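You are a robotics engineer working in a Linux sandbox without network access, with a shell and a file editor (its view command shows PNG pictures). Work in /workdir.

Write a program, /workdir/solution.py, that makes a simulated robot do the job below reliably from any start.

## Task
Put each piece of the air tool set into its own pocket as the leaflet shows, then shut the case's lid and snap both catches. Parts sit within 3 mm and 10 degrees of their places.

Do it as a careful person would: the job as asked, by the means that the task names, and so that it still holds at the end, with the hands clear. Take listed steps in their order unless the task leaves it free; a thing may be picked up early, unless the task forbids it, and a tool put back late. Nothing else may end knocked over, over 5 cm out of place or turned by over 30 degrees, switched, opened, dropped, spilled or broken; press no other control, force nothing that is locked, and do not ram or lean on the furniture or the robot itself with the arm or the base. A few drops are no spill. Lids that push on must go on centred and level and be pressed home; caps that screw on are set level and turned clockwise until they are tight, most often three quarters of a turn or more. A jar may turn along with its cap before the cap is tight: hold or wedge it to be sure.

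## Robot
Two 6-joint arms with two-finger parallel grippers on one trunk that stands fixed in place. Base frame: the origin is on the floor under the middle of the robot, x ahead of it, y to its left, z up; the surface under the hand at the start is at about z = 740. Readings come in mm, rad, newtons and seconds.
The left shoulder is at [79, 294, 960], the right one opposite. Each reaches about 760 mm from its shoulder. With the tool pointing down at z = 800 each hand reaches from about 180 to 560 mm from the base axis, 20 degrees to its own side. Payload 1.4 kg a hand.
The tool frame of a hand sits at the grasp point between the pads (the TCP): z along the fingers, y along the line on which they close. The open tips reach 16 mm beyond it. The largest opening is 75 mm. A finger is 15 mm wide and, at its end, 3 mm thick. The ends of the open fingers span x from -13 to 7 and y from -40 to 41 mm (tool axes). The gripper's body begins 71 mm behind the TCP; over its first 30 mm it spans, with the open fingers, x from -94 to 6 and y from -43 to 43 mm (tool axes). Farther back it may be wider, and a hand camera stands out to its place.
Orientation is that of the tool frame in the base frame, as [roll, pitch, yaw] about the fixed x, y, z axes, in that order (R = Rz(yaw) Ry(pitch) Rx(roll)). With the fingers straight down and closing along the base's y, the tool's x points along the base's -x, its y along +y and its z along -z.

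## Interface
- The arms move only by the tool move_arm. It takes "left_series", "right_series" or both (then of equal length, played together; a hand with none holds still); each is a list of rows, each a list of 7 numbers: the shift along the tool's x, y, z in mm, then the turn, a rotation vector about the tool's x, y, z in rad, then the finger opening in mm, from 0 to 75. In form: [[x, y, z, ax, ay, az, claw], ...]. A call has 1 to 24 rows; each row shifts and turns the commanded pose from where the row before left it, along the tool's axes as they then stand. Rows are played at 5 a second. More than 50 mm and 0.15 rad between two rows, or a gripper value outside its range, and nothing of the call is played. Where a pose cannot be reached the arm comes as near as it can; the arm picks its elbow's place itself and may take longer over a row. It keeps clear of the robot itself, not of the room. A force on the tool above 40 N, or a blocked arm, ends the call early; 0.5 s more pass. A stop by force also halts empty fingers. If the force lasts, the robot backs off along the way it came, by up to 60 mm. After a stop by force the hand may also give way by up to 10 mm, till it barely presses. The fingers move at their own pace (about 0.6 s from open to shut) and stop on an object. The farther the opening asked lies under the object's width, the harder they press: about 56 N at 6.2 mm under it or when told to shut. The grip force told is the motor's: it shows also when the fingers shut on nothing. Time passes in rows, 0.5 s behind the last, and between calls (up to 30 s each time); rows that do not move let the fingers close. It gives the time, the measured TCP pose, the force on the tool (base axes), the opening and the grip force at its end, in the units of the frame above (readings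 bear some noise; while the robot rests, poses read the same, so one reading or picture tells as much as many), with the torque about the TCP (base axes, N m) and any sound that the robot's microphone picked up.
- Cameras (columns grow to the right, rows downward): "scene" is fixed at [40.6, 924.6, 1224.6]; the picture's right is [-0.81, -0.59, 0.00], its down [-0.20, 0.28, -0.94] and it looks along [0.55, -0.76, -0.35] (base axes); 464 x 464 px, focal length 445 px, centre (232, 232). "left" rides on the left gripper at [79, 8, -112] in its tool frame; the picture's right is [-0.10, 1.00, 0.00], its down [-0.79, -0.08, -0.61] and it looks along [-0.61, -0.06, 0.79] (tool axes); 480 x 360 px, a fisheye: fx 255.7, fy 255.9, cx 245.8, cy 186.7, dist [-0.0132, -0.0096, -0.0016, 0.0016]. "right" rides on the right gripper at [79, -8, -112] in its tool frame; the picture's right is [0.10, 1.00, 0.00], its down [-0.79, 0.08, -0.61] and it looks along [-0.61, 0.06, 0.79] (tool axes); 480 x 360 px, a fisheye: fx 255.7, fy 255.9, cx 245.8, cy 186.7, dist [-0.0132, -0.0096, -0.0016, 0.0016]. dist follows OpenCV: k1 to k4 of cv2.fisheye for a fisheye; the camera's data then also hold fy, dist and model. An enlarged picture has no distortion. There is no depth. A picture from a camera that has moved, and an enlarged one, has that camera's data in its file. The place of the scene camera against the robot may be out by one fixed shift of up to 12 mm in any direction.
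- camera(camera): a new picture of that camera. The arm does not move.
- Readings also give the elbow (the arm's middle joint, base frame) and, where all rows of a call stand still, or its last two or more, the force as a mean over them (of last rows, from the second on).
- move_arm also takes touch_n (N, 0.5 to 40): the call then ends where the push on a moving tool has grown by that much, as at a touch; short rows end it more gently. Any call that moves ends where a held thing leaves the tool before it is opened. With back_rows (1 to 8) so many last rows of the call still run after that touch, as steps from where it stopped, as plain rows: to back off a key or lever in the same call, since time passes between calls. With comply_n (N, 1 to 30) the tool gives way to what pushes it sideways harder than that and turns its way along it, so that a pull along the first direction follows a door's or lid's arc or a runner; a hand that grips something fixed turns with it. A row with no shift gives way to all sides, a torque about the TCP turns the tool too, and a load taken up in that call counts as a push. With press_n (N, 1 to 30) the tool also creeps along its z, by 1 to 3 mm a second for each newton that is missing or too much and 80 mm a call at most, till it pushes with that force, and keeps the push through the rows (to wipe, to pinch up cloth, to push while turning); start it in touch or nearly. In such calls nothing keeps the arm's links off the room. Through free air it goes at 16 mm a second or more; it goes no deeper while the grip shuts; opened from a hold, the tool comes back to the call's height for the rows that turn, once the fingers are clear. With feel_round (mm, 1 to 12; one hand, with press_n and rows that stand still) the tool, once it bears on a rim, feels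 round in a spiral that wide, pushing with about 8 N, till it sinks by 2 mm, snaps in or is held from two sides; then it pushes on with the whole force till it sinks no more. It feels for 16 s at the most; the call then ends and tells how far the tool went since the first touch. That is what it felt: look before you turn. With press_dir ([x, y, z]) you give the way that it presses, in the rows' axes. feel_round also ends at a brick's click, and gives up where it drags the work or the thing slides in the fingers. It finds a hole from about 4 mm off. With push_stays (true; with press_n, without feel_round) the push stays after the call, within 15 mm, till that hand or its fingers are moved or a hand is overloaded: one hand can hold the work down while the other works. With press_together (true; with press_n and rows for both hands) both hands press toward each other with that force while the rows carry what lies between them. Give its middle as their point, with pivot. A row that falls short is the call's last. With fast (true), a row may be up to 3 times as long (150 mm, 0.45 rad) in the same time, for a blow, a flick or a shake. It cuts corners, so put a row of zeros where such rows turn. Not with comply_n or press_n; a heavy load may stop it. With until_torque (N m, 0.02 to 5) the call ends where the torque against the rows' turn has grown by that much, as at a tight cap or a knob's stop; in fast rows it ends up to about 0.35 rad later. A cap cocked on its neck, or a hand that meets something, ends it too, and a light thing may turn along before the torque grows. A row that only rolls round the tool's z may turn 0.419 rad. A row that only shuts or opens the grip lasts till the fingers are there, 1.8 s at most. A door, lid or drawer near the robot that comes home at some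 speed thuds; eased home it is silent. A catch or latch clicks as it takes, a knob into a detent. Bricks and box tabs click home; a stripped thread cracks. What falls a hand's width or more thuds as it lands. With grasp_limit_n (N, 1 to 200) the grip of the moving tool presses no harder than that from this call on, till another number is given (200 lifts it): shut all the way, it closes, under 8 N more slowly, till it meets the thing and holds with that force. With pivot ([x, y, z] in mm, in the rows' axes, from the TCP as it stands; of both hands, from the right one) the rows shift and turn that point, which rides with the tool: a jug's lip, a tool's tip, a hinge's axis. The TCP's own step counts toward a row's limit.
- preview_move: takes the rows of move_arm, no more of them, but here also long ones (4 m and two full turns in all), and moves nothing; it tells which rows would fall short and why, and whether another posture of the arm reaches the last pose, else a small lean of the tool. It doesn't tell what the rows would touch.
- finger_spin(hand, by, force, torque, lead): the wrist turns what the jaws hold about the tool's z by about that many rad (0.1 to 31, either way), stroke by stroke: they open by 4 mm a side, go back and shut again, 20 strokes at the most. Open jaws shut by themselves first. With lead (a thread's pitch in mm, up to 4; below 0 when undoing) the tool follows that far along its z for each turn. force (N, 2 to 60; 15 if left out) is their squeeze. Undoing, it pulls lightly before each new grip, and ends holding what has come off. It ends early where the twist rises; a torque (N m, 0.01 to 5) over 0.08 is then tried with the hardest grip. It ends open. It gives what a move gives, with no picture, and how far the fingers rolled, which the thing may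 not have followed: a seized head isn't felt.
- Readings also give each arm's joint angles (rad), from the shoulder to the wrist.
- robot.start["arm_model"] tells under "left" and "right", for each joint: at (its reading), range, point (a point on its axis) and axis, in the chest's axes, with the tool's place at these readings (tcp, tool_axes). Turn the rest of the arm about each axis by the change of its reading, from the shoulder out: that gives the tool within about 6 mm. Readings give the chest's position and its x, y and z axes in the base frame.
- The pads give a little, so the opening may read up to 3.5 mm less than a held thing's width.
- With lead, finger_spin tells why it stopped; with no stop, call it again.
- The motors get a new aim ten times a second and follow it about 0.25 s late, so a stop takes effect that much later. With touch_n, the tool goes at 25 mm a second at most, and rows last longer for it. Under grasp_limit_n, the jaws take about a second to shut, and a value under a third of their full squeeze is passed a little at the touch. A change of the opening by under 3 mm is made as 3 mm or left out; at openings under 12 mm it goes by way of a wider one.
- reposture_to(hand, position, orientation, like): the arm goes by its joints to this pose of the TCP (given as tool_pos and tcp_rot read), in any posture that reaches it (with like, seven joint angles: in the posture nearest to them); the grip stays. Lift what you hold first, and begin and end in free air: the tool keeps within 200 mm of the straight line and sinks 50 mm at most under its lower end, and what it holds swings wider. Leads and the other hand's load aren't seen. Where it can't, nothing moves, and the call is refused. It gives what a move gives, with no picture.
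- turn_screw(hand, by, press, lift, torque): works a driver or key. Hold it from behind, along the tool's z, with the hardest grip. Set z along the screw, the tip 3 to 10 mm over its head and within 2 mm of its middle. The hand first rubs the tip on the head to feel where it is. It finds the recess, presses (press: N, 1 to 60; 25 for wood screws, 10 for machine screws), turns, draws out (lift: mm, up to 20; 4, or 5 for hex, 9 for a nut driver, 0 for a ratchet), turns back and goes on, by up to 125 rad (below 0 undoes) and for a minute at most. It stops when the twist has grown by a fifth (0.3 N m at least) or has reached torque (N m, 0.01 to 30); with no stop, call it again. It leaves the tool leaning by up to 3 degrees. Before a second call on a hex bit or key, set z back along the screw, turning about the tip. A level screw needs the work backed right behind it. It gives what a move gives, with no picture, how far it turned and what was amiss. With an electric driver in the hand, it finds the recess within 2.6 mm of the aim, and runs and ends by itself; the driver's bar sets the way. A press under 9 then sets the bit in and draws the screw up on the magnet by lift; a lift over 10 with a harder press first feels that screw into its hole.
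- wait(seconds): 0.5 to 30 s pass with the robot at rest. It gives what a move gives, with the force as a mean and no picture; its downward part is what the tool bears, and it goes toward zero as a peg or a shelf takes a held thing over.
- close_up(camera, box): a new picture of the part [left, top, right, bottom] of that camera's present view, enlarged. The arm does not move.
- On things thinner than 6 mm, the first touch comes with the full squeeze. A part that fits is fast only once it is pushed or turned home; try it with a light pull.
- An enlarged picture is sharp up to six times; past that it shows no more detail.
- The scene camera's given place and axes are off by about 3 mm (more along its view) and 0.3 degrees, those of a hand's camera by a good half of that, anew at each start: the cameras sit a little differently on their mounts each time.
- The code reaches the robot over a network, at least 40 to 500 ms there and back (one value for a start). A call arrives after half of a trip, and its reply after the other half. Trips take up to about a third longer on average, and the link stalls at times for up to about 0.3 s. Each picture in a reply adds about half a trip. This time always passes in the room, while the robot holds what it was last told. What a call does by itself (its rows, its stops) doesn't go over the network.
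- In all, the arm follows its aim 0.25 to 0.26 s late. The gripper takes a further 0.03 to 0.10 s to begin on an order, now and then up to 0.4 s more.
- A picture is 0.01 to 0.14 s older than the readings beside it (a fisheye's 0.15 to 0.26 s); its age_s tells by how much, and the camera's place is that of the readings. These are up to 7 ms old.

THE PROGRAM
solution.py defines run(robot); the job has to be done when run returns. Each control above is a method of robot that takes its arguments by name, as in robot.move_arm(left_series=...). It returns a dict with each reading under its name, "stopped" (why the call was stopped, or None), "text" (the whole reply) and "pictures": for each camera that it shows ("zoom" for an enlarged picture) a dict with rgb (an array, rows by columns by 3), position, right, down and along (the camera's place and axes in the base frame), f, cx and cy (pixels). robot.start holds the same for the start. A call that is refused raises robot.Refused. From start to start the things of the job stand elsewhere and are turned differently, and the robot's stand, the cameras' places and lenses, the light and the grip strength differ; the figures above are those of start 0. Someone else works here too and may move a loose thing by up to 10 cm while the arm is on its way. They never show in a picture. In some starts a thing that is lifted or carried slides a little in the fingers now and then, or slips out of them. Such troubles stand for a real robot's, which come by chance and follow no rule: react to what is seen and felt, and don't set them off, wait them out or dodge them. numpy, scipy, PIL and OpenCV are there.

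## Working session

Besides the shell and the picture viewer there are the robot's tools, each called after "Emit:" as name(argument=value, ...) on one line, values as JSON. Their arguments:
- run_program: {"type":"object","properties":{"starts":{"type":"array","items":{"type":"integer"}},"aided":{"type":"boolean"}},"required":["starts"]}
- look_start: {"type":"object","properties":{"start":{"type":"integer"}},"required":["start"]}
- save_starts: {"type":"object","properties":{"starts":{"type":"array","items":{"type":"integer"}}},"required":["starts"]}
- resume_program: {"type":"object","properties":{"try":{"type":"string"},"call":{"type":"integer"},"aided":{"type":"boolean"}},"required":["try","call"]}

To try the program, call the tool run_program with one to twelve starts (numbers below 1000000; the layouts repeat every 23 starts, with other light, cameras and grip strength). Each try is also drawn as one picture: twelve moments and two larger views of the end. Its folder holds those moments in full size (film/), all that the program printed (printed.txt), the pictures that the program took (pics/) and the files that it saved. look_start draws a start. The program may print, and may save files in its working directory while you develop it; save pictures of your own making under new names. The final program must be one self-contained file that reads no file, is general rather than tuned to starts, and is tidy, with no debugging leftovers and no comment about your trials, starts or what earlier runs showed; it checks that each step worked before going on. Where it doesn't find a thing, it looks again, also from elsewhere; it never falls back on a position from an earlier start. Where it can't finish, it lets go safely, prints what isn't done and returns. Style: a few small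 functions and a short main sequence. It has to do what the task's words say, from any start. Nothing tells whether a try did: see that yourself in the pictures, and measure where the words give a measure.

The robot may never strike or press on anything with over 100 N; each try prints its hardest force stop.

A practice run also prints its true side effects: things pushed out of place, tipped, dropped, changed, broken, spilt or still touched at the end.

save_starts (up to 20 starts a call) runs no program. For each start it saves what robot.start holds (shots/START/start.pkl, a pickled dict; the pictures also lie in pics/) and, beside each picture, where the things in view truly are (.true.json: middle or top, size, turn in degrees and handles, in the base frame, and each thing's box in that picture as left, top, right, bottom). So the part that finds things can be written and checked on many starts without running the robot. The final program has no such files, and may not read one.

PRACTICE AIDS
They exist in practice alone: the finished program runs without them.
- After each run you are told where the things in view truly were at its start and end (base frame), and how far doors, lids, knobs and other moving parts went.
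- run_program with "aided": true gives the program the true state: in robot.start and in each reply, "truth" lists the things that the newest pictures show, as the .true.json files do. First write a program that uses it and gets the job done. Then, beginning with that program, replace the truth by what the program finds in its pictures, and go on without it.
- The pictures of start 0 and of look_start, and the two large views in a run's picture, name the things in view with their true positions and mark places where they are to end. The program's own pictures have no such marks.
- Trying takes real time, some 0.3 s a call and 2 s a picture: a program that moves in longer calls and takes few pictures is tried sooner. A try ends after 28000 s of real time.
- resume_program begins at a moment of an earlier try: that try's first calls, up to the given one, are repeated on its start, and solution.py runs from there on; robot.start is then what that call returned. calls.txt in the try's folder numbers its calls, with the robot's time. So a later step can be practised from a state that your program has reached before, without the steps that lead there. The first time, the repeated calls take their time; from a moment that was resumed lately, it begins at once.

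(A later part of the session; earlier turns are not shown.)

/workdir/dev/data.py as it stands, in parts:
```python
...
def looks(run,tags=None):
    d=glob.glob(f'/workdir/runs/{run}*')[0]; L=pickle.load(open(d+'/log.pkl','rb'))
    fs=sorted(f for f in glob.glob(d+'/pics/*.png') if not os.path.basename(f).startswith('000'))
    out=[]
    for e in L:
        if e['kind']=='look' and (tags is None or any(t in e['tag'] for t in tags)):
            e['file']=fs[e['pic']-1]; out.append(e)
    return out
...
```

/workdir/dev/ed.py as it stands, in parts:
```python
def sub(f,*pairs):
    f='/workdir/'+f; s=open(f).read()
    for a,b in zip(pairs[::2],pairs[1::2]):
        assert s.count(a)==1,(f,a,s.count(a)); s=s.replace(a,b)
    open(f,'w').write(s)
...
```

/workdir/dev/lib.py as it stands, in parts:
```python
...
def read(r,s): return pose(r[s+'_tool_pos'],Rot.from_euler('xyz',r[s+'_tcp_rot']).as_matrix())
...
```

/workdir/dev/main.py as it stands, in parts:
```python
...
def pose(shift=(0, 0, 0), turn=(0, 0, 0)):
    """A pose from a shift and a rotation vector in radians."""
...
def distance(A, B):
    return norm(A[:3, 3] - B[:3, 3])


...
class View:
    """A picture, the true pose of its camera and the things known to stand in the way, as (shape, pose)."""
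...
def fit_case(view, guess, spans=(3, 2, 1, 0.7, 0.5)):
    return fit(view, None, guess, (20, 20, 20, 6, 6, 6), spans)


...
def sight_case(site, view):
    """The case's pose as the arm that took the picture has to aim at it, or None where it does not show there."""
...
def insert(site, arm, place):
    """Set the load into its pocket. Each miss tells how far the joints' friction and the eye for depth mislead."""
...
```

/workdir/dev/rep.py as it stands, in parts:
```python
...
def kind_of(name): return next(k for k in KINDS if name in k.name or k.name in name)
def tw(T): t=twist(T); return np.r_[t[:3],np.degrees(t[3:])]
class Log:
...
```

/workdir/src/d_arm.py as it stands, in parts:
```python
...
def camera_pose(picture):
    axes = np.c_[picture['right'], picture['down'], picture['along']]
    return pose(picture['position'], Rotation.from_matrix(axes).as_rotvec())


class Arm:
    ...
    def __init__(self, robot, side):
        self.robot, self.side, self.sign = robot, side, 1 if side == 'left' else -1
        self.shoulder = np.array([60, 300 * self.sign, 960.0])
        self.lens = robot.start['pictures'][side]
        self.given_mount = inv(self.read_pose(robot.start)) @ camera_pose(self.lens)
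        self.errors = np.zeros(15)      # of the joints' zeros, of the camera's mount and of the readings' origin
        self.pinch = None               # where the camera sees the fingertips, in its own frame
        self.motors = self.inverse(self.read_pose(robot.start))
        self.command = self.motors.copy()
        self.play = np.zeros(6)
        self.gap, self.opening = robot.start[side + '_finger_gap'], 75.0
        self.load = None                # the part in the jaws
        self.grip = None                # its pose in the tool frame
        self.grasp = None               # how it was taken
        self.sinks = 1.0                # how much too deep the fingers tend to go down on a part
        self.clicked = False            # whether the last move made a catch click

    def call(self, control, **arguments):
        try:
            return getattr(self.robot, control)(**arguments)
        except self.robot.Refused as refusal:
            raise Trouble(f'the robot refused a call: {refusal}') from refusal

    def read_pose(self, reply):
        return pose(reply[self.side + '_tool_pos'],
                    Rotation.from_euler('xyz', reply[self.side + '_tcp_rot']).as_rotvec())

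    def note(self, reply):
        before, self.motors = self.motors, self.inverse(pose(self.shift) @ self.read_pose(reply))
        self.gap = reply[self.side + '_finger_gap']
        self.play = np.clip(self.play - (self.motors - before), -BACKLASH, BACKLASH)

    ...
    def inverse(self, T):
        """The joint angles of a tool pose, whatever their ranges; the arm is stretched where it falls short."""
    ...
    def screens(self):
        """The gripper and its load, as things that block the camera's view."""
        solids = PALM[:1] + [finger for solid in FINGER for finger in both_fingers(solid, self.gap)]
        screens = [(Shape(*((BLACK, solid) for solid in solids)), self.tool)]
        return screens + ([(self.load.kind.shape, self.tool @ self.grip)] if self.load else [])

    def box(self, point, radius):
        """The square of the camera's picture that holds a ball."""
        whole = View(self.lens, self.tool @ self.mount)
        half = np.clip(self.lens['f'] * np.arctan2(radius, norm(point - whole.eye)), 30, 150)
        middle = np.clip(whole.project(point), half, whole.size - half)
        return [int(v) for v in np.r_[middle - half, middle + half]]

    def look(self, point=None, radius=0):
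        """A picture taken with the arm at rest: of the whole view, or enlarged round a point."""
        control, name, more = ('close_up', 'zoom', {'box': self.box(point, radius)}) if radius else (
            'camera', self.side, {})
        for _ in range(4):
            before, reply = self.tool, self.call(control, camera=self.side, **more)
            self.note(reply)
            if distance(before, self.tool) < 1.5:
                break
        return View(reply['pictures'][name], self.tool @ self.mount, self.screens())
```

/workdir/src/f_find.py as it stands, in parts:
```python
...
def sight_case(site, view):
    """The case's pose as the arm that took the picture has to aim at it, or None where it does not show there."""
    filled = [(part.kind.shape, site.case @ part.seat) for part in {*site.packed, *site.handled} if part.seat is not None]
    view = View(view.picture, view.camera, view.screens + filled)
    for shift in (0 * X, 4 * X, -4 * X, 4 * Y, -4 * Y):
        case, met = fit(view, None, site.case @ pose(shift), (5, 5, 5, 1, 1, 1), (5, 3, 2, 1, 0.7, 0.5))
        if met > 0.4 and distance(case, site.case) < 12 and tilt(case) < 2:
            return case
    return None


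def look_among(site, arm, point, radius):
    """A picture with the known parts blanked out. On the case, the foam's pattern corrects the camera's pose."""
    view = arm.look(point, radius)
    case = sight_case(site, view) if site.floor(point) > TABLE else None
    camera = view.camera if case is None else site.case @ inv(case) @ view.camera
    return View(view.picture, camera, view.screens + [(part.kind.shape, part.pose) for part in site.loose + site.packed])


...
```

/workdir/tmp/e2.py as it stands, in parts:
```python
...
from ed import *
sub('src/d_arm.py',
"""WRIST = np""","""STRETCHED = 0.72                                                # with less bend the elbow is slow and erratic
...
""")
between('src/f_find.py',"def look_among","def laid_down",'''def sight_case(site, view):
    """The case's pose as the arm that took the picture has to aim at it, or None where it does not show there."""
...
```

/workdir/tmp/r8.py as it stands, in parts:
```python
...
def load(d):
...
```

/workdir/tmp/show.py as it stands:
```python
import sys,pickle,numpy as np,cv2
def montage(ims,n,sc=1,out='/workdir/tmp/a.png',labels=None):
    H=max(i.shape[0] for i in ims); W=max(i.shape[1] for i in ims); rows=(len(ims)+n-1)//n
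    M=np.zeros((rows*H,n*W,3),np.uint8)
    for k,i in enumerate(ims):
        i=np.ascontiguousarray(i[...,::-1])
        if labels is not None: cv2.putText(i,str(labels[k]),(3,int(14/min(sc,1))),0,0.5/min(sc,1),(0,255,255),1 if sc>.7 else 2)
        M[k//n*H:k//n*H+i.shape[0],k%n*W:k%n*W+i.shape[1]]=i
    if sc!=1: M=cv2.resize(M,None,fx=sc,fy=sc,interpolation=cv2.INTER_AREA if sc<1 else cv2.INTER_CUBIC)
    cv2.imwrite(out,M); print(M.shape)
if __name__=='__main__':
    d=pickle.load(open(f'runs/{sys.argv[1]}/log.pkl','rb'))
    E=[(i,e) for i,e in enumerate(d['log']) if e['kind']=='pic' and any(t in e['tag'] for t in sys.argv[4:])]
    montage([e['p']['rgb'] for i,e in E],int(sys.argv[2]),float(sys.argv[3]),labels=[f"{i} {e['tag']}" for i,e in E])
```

```bash
cd /workdir && export OMP_NUM_THREADS=1 OPENBLAS_NUM_THREADS=1 && python3 - <<'E'
import sys; sys.path.insert(0,'dev')
from ed import *
sub('src/f_find.py',"""    filled = [(part.kind.shape, site.case @ part.seat) for part in {*site.packed, *site.handled} if part.seat is not None]
    view = View(view.picture, view.camera, view.screens + filled)
""","""    filled = [part for part in {*site.packed, *site.handled} if part.seat is not None]
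    view = View(view.picture, view.camera, view.screens + [(part.kind.shape, site.case @ part.seat) for part in filled])
""","""    return View(view.picture, camera, view.screens + [(part.kind.shape, part.pose) for part in site.loose + site.packed])
""","""    known = [(part.kind.shape, part.pose) for part in site.loose + site.packed]
    return View(view.picture, camera, view.screens + known)
""")
E
awk 'length>120 {print FILENAME": "FNR}' src/*.py; sed -n 150,278p src/b_models.py
cat > dev/t_keys.py <<'E'
def run(robot):
    r=robot.camera(camera='left'); print([k for k in r])
    r=robot.close_up(camera='left',box=[100,100,200,200]); print([k for k in r])
E
python3 build.py dev t_keys
```

```text
        for a, b in zip(outline, np.roll(outline, -1, 0)):
            n, (tx, ty) = int(norm(b - a) / 2) + 1, unit(b - a)
            rows += [[(*(a + (b - a) * (i + 0.5) / n), 0), (tx, ty, 0), (-ty * inward, tx * inward, 0)]
                     for i in range(n)]
    return tuple(np.array(rows).transpose(1, 0, 2))


FOAM_EDGES = foam_edges()


def lid_frame(angle):
    """The lid in the case's frame; shut, it has the case's axes, with the origin on the hinge."""
    return HINGE @ turned(Y, angle)


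class Kind:
    """A sort of part. Its frame has the case's axes once it is seated, and the origin level with its underside.

    seats are its places in the case, depth below the foam's top. It looks the same every period degrees (0 if round).
    falls are the turns after which it can rest and looks different; rolls tells that it is round about its y axis.
    """

    def __init__(self, name, seats, depth, period, grips, *pieces, falls=(), rolls=False):
        self.name, self.period, self.grips, self.depth, self.rolls = name, period, grips, depth, rolls
        self.seats = [pose((*seat, -depth)) for seat in seats]
        self.shape = Shape(*pieces)
        self.radius = self.shape.radius
        self.yaw_step = min(20, 750 / self.radius)
        self.skin = np.vstack([skin(solid, 9)[::3] for solid in self.shape.solids])
        blocks = self.shape.solids if self.radius > 50 else [self.shape.points]
        self.boxes = [(solid.min(0), solid.max(0)) for solid in blocks]
        self.stances = [pose(), *falls]
        sizes = np.array([np.prod(np.sort(np.ptp(solid, axis=0))[1:]) for solid in self.shape.solids])
        self.areas = np.array([sizes[self.shape.colours == colour].sum() for colour in (BLACK, BLUE, BRASS)])

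    def resting(self, turn):
        """The pose of the turned part with its middle above the origin and its underside level with it."""
        T = turn @ pose(-self.shape.middle)
        return raised(T, -apply(T, self.shape.points)[:, 2].min())


def flats(spot, angles, width, cost=0, spare=13):
    """Grips across parallel sides, each as (frame, width, opening, cost).

    The frame lies between the fingertips with x along the closing line. Skewed ones serve where no other does.
    """
    return [(pose(spot) @ turned(Z, angle + skew), width, width + spare, cost + abs(skew) * 0.5)
            for angle in angles for skew in (0, -11, 11, -22, 22)[:5 if width < 25 else 3]]


def all_round(height, width, cost=0):
    return [(pose(Z * height) @ turned(Z, angle), width, width + 13, cost) for angle in range(0, 180, 10)]


def connector(*yaws):
    pieces = [(BLACK, rounded(block((-4.4, 4.4), (-4.4, 4.4), (3.85, 12.65)), 3.5))]
    for yaw in yaws:
        pieces += [(BLACK, rod(8.2, 5.5, 20.8, 8.25, yaw)), (BLUE, rod(7.95, 20.8, 24, 8.25, yaw)),
                   (HOLE, rod(3.75, 24, 24.05, 8.25, yaw))]
    return pieces


ON_SIDE, UPSIDE_DOWN = turned(X, 90), turned(X, 180)

# In the leaflet's order.
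KINDS = [
    Kind('straight connector', [(-29.65, 98.2)], 5.2, 180,
         flats((0, 0, 6.5), [0], 16.4) + flats((0, 0, 7), [90], 48)
         + flats((0, 13, 5), [0], 16.4, 3) + flats((0, -13, 5), [0], 16.4, 3), *connector(90, -90), rolls=True),
    Kind('elbow connector', [(-17.75, 44.2)], 5.2, 360,
         flats((-8, 0, 7), [0], 32) + flats((0, -8, 7), [90], 32)
         + flats((0, -19, 5), [0], 16.4, 3) + flats((-19, 0, 5), [90], 16.4, 3), *connector(-90, 180)),
    Kind('tee connector', [(26, 41.25)], 5.2, 360,
         flats((-8, 0, 7), [0], 32) + flats((0, 0, 7), [90], 48) + flats((-19, 0, 5), [90], 16.4, 3)
         + flats((0, -19, 5), [0], 16.4, 3) + flats((0, 19, 5), [0], 16.4, 3), *connector(90, -90, 180)),
    Kind('tire chuck', [(-61.55, 72.7)], 6, 360,
         flats((0, 0, 5.7), [0], 12) + flats((0, 18, 5.7), [0], 12, 3) + flats((0, -18, 5.7), [0], 12, 3),
         (BRASS, rod(9.1, 39.8, 54.2, 9, 90)), (CHROME, rod(6, -36.8, 39.8, 9, 90)),
         (BLACK, rod(9.1, 36.8, 54.2, 9, -90)), rolls=True),
    Kind('blow gun', [(56.8, 64.2)], 9, 360,
         flats((-29, 41.7, 9), [75.7], 21.7, spare=9)
         + flats((0, -21, 3.7), [0], 7.8, 1.5)[:1] + flats((0, -29, 3.7), [0], 7.8, 3)[:3],
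         (BLUE, rounded(block((-6.9, 6.9), (3.5, 39.1), (3.5, 18.5)), 3.5)),
         (BLUE, rounded(prism([(-59.3, 42.1), (-59.3, 56.4), (0, 26), (0, 42.2)], 3.5, 18.5), 3.5)),
         (BLACK, prism([(-49.3, 17), (-48.3, 21.6), (-10.5, 5.1), (-10.5, 13.6)], 4.1, 17.9)),
         (GREY, rod(6.8, 0, 10.1, 11, -90)), (GREY, rod(3.9, 10.1, 50.3, 11, -90)),
         (GREY, np.vstack([rod(5.35, 50.3, 58.3, 11, -90), rod(2.8, 58.3, 61.8, 11, -90)])),
         falls=[turned(Y, 90), UPSIDE_DOWN]),
    Kind('steel nipple', [(-24.6, -32.8), (-62.5, -32.8), (-43.6, -1.8)], 10, 60,
         flats((0, 0, 11), [30, 90, 150], 16.4) + all_round(28, 10.7, 5),
         (GREY, post(7.15, 0, 11.1)), (GREY, post(9.5, 11.1, 20.7, sides=6)), (GREY, post(6, 20.7, 26.6)),
         (GREY, post(4, 26.6, 41)), (GREY, np.vstack([post(5.35, 33.1, 34.5), post(4, 31.3, 36.3)])),
         (BLACK, post(2.3, 41, 41.05)), falls=[ON_SIDE]),
    Kind('tape roll', [(45.8, -101.8)], 6, 0, all_round(9, 48) + all_round(12, 48, 4),
         (BRASS, post(24, 0, 1.3)), (GREY, post(22, 1.3, 16.7)), (BRASS, post(24, 16.7, 18)),
         (HOLE, post(12.4, 18, 18.05)), falls=[ON_SIDE]),
    Kind('dial gauge', [(45.9, -37.8)], 9.5, 360, all_round(11, 50) + all_round(16, 50, 3),
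         (BLACK, np.vstack([post(25, 1, 22.8), post(24.1, 0, 24)])), (GREY, post(21.85, 24, 24.05)),
         (BRASS, block((-36, -24.5), (-5.75, 5.75), (3.5, 15))), (BRASS, rod(4.9, 36, 46.3, 9.2, 180)),
         falls=[ON_SIDE @ turned(Z, 26), ON_SIDE @ turned(Z, 154), UPSIDE_DOWN]),
    Kind('hex reducer', [(-11.7, -71.85), (-58.5, -71.85)], 7, 60,
         flats((0, 0, 7), [30, 90, 150], 20.6) + all_round(20, 13.2, 2),
         (BRASS, np.vstack([post(11.95, 0.9, 15.6, sides=6), post(10.75, 0, 16.8, sides=6)])),
         (BRASS, post(6.6, 15.6, 30)), (BLACK, post(3.85, 30, 30.05)), falls=[ON_SIDE, UPSIDE_DOWN]),
    Kind('quick coupler', [(-11.7, -111.9), (-58.5, -111.9)], 15.5, 0, all_round(22, 25.4) + all_round(31, 25.4, 3),
         (BRASS, post(11.35, 0, 20)), (GREY, np.vstack([post(12.7, 20, 40), post(10.5, 43, 44)])),
         (HOLE, post(5.9, 44, 44.05)), falls=[ON_SIDE, UPSIDE_DOWN])]


@dataclass(eq=False)
class Part:
    kind: Kind
    pose: np.ndarray
    seat: np.ndarray = None     # its pose in the case's frame, once it is packed

    @property
    def middle(self):
        return apply(self.pose, self.kind.shape.middle)

    @property
    def lean(self):
        """0 the right way up, 90 on its side and 180 upside down."""
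        return 90 * round(tilt(self.pose) / 90)

    @property
    def stands(self):
        """Whether it is the right way up on the table."""
        return tilt(self.pose) < 3 and abs(self.pose[2, 3] - TABLE) < 2

2067 lines
```

Emit:
run_program(starts=[0], aided=true)

```text
start 0: the program ran to its end; ended at 0 s after 2 calls; force stops 0; side effects: none; picture: runs/054_start0/film.png
truly, at the start (base frame, mm): blow gun middle [572.0, 222.0, 751.0], turned -126.0 degrees; dial gauge middle [402.0, -404.0, 752.0], turned -106.0 degrees; thread tape roll middle [334.0, -261.0, 749.0], turned 45.0 degrees; tire chuck middle [381.0, 187.0, 749.0], turned -83.0 degrees; quick coupler middle [438.0, -474.0, 762.0], turned -139.0 degrees; hex reducer middle [502.0, -338.0, 755.0], turned -112.0 degrees; quick coupler middle [422.0, -235.0, 762.0], turned 79.0 degrees; hex reducer middle [388.0, -562.0, 755.0], turned -29.0 degrees; steel nipple middle [533.0, -224.0, 760.0], turned 174.0 degrees; steel nipple middle [477.0, -286.0, 760.0], turned 15.0 degrees; steel nipple middle [352.0, -470.0, 760.0], turned -169.0 degrees; tee connector middle [309.0, 181.0, 748.0], turned -68.0 degrees; elbow connector middle [483.0, 343.0, 748.0], turned 121.0 degrees; straight connector middle [313.0, 79.0, 748.0], turned 123.0 degrees; left case catch middle [346.0, 35.0, 757.0], turned to 60.0 degrees (shut 0.0, open 60.0); air tool case middle [452.0, -50.0, 752.0], turned -90.0 degrees
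truly, at the end (base frame, mm): blow gun middle [572.0, 222.0, 751.0], turned -126.0 degrees; dial gauge middle [402.0, -404.0, 752.0], turned -106.0 degrees; thread tape roll middle [334.0, -261.0, 749.0], turned 45.0 degrees; tire chuck middle [381.0, 187.0, 749.0], turned -83.0 degrees; quick coupler middle [438.0, -474.0, 762.0], turned -139.0 degrees; hex reducer middle [502.0, -338.0, 755.0], turned -112.0 degrees; quick coupler middle [422.0, -235.0, 762.0], turned 79.0 degrees; hex reducer middle [388.0, -562.0, 755.0], turned -29.0 degrees; steel nipple middle [533.0, -224.0, 760.0], turned 174.0 degrees; steel nipple middle [477.0, -286.0, 760.0], turned 15.0 degrees; steel nipple middle [352.0, -470.0, 760.0], turned -169.0 degrees; tee connector middle [309.0, 181.0, 748.0], turned -68.0 degrees; elbow connector middle [483.0, 343.0, 748.0], turned 121.0 degrees; straight connector middle [313.0, 79.0, 748.0], turned 123.0 degrees; left case catch middle [346.0, 35.0, 757.0], turned to 60.0 degrees (shut 0.0, open 60.0); air tool case middle [452.0, -50.0, 752.0], turned -90.0 degrees
truly, parts that move: left case catch turns from 0 (shut) to 60 (open) degrees: 60 at the start, 60 to 60 on the way, 60 at the end
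['stopped', 'text', 'taken', 'truth', 'pictures']
['stopped', 'text', '3.77 times; it has an f, cx and cy of its own', 'truth', 'pictures']
```

```bash
cd /workdir && export OMP_NUM_THREADS=1 OPENBLAS_NUM_THREADS=1 && cat runs/054_start0/pics/002*.json | head -c 900; cat > tmp/s1.py <<'E'
import sys; sys.path.insert(0,'/workdir/dev')
from rep import *
import glob
for d in sorted(glob.glob('/workdir/runs/053_*')):
    L=Log(d.split('/')[-1]); st=L.log[0]['start']; last={s:st for s in ('left','right')}
    rp=lambda r,s: pose(r[s+'_tool_pos'],Rotation.from_euler('xyz',r[s+'_tcp_rot']).as_rotvec())
    gm={s:inv(rp(st,s))@camera_pose(st['pictures'][s]) for s in last}
    ds=[]
    for e in L.log:
        if e['kind']=='move':
            s='left' if 'left_series' in e['kw'] else 'right'; last[s]=e['r']
        if e['kind']=='look':
            s=e['side']; t=tw(inv(rp(last[s],s))@camera_pose(e['picture'])@inv(gm[s])); ds.append((norm(t[:3]),norm(t[3:]),e['pic'],e['tag']))
    a=np.array([x[:2] for x in ds]); print(d[-12:],np.percentile(a[:,0],[50,90,99]).round(2).tolist(),np.percentile(a[:,1],[50,90,99]).round(2).tolist(),[(round(x[0],1),round(x[1],2),x[2],x[3][:8]) for x in ds if x[0]>1.2][:8])
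E
./py tmp/s1.py
```

```text
{"position": [262.8, 204.5, 1075.3], "right": [0.0968, 0.9952, -0.0113], "down": [0.7841, -0.0693, 0.6168], "along": [0.613, -0.0686, -0.7871], "f": 964.6, "cx": 654.5, "cy": 406.0, "age_s": 0.249}/053_start70 [0.56, 1.02, 1.72] [0.08, 0.13, 0.27] [(np.float64(2.1), np.float64(0.36), 16, 'calibrat'), (np.float64(2.4), np.float64(0.21), 20, 'calibrat'), (np.float64(1.2), np.float64(0.07), 101, 'press_in'), (np.float64(1.9), np.float64(0.36), 181, 'press_in'), (np.float64(1.2), np.float64(0.09), 222, 'see_load'), (np.float64(1.4), np.float64(0.13), 252, 'look_amo'), (np.float64(1.4), np.float64(0.13), 253, 'look_amo'), (np.float64(1.4), np.float64(0.14), 254, 'look_amo')]
/053_start71 [0.59, 1.04, 1.33] [0.1, 0.14, 0.2] [(np.float64(1.4), np.float64(0.07), 19, 'calibrat'), (np.float64(1.4), np.float64(0.12), 20, 'calibrat'), (np.float64(1.2), np.float64(0.1), 88, 'see_load'), (np.float64(1.3), np.float64(0.08), 120, 'see_load'), (np.float64(1.2), np.float64(0.2), 129, 'see_load')]
/053_start72 [0.45, 0.97, 1.17] [0.08, 0.13, 0.2] [(np.float64(1.5), np.float64(0.21), 70, 'look_at_'), (np.float64(1.3), np.float64(0.11), 144, 'press_in')]
/053_start74 [0.44, 0.77, 1.21] [0.08, 0.12, 0.21] [(np.float64(1.3), np.float64(0.43), 88, 'press_in'), (np.float64(1.4), np.float64(0.07), 118, 'see_load')]
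/053_start75 [0.41, 0.83, 1.2] [0.08, 0.13, 0.18] [(np.float64(1.2), np.float64(0.16), 9, 'calibrat'), (np.float64(1.5), np.float64(0.17), 69, 'see_load')]
/053_start76 [0.44, 1.04, 1.35] [0.07, 0.11, 0.13] [(np.float64(1.3), np.float64(0.08), 110, 'relocate'), (np.float64(1.2), np.float64(0.03), 117, 'look_amo'), (np.float64(1.3), np.float64(0.08), 124, 'look_at_'), (np.float64(1.3), np.float64(0.06), 140, 'press_in'), (np.float64(1.6), np.float64(0.03), 141, 'see_load'), (np.float64(1.3), np.float64(0.05), 144, 'press_in'), (np.float64(1.2), np.float64(0.09), 146, 'press_in'), (np.float64(1.3), np.float64(0.09), 147, 'press_in')]
/053_start84 [0.67, 1.07, 1.66] [0.08, 0.15, 0.27] [(np.float64(1.2), np.float64(0.26), 64, 'see_load'), (np.float64(2.0), np.float64(0.44), 94, 'press_in'), (np.float64(1.7), np.float64(0.1), 99, 'look_amo'), (np.float64(1.2), np.float64(0.11), 146, 'look_at_'), (np.float64(1.7), np.float64(0.34), 161, 'look_at_'), (np.float64(1.2), np.float64(0.26), 188, 'look_amo')]
/053_start85 [0.54, 1.09, 1.44] [0.1, 0.17, 0.23] [(np.float64(1.3), np.float64(0.2), 20, 'calibrat'), (np.float64(1.2), np.float64(0.12), 63, 'press_in'), (np.float64(1.4), np.float64(0.18), 113, 'see_load'), (np.float64(1.4), np.float64(0.14), 114, 'press_in'), (np.float64(1.3), np.float64(0.24), 115, 'press_in'), (np.float64(1.3), np.float64(0.25), 116, 'look_amo'), (np.float64(1.3), np.float64(0.23), 120, 'see_load'), (np.float64(1.5), np.float64(0.2), 121, 'press_in')]
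/053_start86 [0.48, 0.99, 1.26] [0.08, 0.15, 0.21] [(np.float64(1.2), np.float64(0.11), 103, 'look_amo'), (np.float64(1.3), np.float64(0.15), 122, 'press_in'), (np.float64(1.4), np.float64(0.07), 132, 'look_at_'), (np.float64(1.3), np.float64(0.09), 183, 'sight_ta')]
/053_start87 [0.37, 0.67, 2.75] [0.1, 0.15, 0.58] [(np.float64(4.0), np.float64(0.46), 17, 'calibrat'), (np.float64(3.7), np.float64(0.52), 147, 'look_at_'), (np.float64(2.8), np.float64(0.6), 280, 'look_amo'), (np.float64(2.8), np.float64(0.6), 281, 'look_amo'), (np.float64(2.7), np.float64(0.6), 282, 'look_amo'), (np.float64(2.7), np.float64(0.59), 283, 'look_amo')]
/053_start88 [0.52, 0.87, 1.26] [0.08, 0.13, 0.17] [(np.float64(1.4), np.float64(0.08), 19, 'calibrat'), (np.float64(2.7), np.float64(0.28), 135, 'see_load'), (np.float64(1.3), np.float64(0.09), 157, 'look_at_')]
/053_start90 [0.48, 0.89, 1.21] [0.1, 0.15, 0.21] [(np.float64(1.3), np.float64(0.01), 134, 'look_at_'), (np.float64(1.4), np.float64(0.12), 135, 'look_at_'), (np.float64(1.4), np.float64(0.06), 136, 'see_load')]
```

```bash
cd /workdir && export OMP_NUM_THREADS=1 OPENBLAS_NUM_THREADS=1 && cat > tmp/s1.py <<'E'
import sys; sys.path.insert(0,'/workdir/dev')
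from rep import *
import glob
np.set_printoptions(precision=2)
for d in sorted(glob.glob('/workdir/runs/053_*'))[:6]:
    L=Log(d.split('/')[-1]); st=L.log[0]['start']; last={s:st for s in ('left','right')}
    rp=lambda r,s: pose(r[s+'_tool_pos'],Rotation.from_euler('xyz',r[s+'_tcp_rot']).as_rotvec())
    gm={s:inv(rp(st,s))@camera_pose(st['pictures'][s]) for s in last}
    ds={'left':[],'right':[]}; rep=[]; prev=None
    for e in L.log:
        if e['kind']=='move':
            s='left' if 'left_series' in e['kw'] else 'right'; last[s]=e['r']; prev=None
        if e['kind']=='look':
            s=e['side']; t=tw(inv(rp(last[s],s))@camera_pose(e['picture'])@inv(gm[s])); ds[s].append(t)
            if prev is not None and prev[0]==s: rep.append(t-prev[1])
            prev=(s,t)
    for s in ds:
        a=np.array(ds[s]); m=np.median(a,0); print(d[-8:],s,len(a),m,np.median(abs(a-m),0)*1.48)
    print('   repeat',np.median(abs(np.array(rep)),0)*1.48,np.percentile(abs(np.array(rep)),90,axis=0))
E
./py tmp/s1.py
```

```text
_start70 left 163 [ 0.01 -0.31  0.19 -0.04 -0.01 -0.02] [0.18 0.2  0.21 0.04 0.05 0.04]
_start70 right 101 [-0.61  0.37 -0.03 -0.05 -0.04  0.03] [0.33 0.16 0.23 0.04 0.03 0.04]
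   repeat [0.02 0.01 0.01 0.   0.01 0.  ] [0.13 0.06 0.05 0.   0.01 0.  ]
_start71 left 76 [ 0.15  0.37  0.04  0.06  0.06 -0.05] [0.33 0.37 0.19 0.05 0.05 0.04]
_start71 right 93 [-0.55 -0.11  0.26  0.05 -0.02  0.06] [0.45 0.23 0.14 0.04 0.05 0.03]
   repeat [0.01 0.01 0.01 0.   0.01 0.  ] [0.09 0.05 0.03 0.   0.01 0.  ]
_start72 left 82 [ 0.34 -0.01  0.08  0.04 -0.03 -0.05] [0.22 0.22 0.18 0.04 0.04 0.03]
_start72 right 119 [-0.29  0.01 -0.03  0.01  0.03  0.04] [0.45 0.26 0.16 0.05 0.05 0.05]
   repeat [0.01 0.01 0.01 0.   0.   0.  ] [0.08 0.09 0.09 0.   0.   0.  ]
_start74 left 77 [-0.07  0.2   0.28 -0.01  0.07  0.02] [0.25 0.23 0.19 0.04 0.04 0.04]
_start74 right 111 [-0.08  0.15 -0.    0.01 -0.01 -0.03] [0.17 0.4  0.21 0.05 0.04 0.03]
   repeat [0.01 0.01 0.01 0.   0.01 0.  ] [0.09 0.09 0.02 0.   0.01 0.  ]
_start75 left 77 [-0.1   0.29 -0.06 -0.05  0.    0.02] [0.31 0.32 0.16 0.06 0.05 0.04]
_start75 right 100 [ 0.2  -0.09  0.04 -0.    0.03  0.01] [0.26 0.22 0.2  0.05 0.05 0.03]
   repeat [0.01 0.01 0.01 0.   0.   0.  ] [0.07 0.07 0.08 0.01 0.01 0.  ]
_start76 left 87 [ 0.01 -0.06 -0.08 -0.02  0.03  0.05] [0.16 0.25 0.17 0.05 0.05 0.04]
_start76 right 127 [ 0.21  0.29 -0.18  0.03 -0.   -0.02] [0.21 0.36 0.16 0.03 0.05 0.04]
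   repeat [0.01 0.   0.   0.   0.   0.  ] [0.04 0.03 0.04 0.   0.01 0.  ]
```

```bash
cd /workdir && export OMP_NUM_THREADS=1 OPENBLAS_NUM_THREADS=1 && python3 - <<'E'
import sys; sys.path.insert(0,'dev')
from ed import *
s=open('src/d_arm.py').read()
i=s.index("    def look(self, point=None, radius=0):")
s=s[:i]+'''    def look(self, point=None, radius=0):
        """A picture taken with the arm at rest: of the whole view, or enlarged round a point."""
        for _ in range(4):
            if radius:
                picture = self.call('close_up', camera=self.side, box=self.box(point, radius))['pictures']['zoom']
            else:
                picture = self.call('camera', camera=self.side)['pictures'][self.side]
            if distance(camera_pose(picture), self.last_read @ self.given_mount) < 1.8:
                break
            self.note(self.call('wait', seconds=1))
        return View(picture, self.tool @ self.mount, self.screens())
'''
open('src/d_arm.py','w').write(s)
sub('src/d_arm.py',"""        self.given_mount = inv(self.read_pose(robot.start)) @ camera_pose(self.lens)
""","""        self.last_read = self.read_pose(robot.start)
        self.given_mount = inv(self.last_read) @ camera_pose(self.lens)
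""","self.motors = self.inverse(self.read_pose(robot.start))","self.motors = self.inverse(self.last_read)",
"""        before, self.motors = self.motors, self.inverse(pose(self.shift) @ self.read_pose(reply))
        self.gap = reply[self.side + '_finger_gap']
""","""        self.last_read, self.gap = self.read_pose(reply), reply[self.side + '_finger_gap']
        before, self.motors = self.motors, self.inverse(pose(self.shift) @ self.last_read)
""")
E
python3 build.py dev t_full; grep -n "fit_case" src/*.py
cat > tmp/s2.py <<'E'
import sys; sys.path.insert(0,'/workdir/dev')
from rep import *
import glob,re
for run,pics in (('053_start87',[219,220,221,222,223,224,231,280,281,282,283]),('053_start70',[111]),('051_start64',[128]),('051_start67',[85])):
    L=Log(run)
    for pic in pics:
        e=L.looks[pic]; n=e['n']
        cks=sorted((int(re.findall(r'ck_(\d+)',f)[0]),f) for f in glob.glob(L.dir+'/ck_*.pkl')); f=[f for k,f in cks if k<=n][-1]
        site,_=pickle.load(open(f,'rb'))
        for p in site.loose+site.packed+site.handled: p.kind=kind_of(p.kind.name)
        v=L.view(pic,True); mets=[]
        _f=main.fit
        def g(*a,**k):
            r=_f(*a,**k); mets.append(round(float(r[1]),2)); return r
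        main.fit=g; c=main.sight_case(site,v); main.fit=_f
        print(run,pic,e['tag'],mets,None if c is None else tw(inv(site.case)@c),len(site.packed))
E
./py tmp/s2.py
```

```text
2069 lines
src/c_vision.py:143:def fit_case(view, guess, spans=(3, 2, 1, 0.7, 0.5)):
src/e_plan.py:227:            case, met = fit_case(view, rough, (12, 8, 5, 3, 2, 1.5, 1))
src/e_plan.py:241:            case, met = fit_case(view, rough, (6, 4, 2, 1, 0.7))
src/e_plan.py:305:            case, met = fit_case(view, rough, (8, 5, 3, 2, 1, 0.7))
053_start87 219 look_among [0.62] [-2.8 -1.3 -1.1  0.1 -0.2  0.1] 14
053_start87 220 look_among [0.64] [-2.9 -1.3 -0.8 -0.   0.  -0.1] 14
053_start87 221 look_among [0.62] [-2.9 -1.3 -0.9  0.1 -0.   0.1] 14
053_start87 222 look_among [0.67] [-3.1 -1.3 -0.5  0.   0.2  0. ] 14
053_start87 223 look_among [0.64] [-2.9 -1.3 -1.   0.1 -0.1  0.1] 14
053_start87 224 look_among [0.66] [-2.9 -1.4 -1.   0.1 -0.1  0.1] 9
053_start87 231 see_load [0.64] [-1.8 -1.6 -2.8 -0.  -0.3  0.1] 9
053_start87 280 look_among [0.33, 0.1, 0.78] [-5.   1.2 -2.5  0.3  0.2 -0. ] 9
053_start87 281 look_among [0.37, 0.19, 0.87] [-5.3  1.7 -1.8  0.4  0.4  0.1] 9
053_start87 282 look_among [0.83] [-5.1  1.6 -2.1  0.4  0.4 -0. ] 9
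053_start87 283 look_among [0.38, 0.35, 0.86] [-5.   1.5 -2.1  0.4  0.3 -0. ] 9
053_start70 111 look_among [0.92] [-2.  -3.  -5.4 -0.3  0.1 -0.1] 8
051_start64 128 press_in [0.05, 0.81] [ 8.4  4.4 -2.2 -0.1  0.4  0.5] 9
051_start67 85 press_in [0.28, 0.59] [-0.8  2.  -2.6  0.2  0.5 -0.1] 3
```

```bash
cd /workdir && python3 - <<'E'
import sys; sys.path.insert(0,'dev')
from ed import *
sub('src/c_vision.py',"def fit_case(view, guess, spans=(3, 2, 1, 0.7, 0.5)):","def fit_case(view, guess, spans):")
E
python3 build.py dev t_full; python3 -m pyflakes dev/main.py 2>/dev/null | head
```

```text
2069 lines
```

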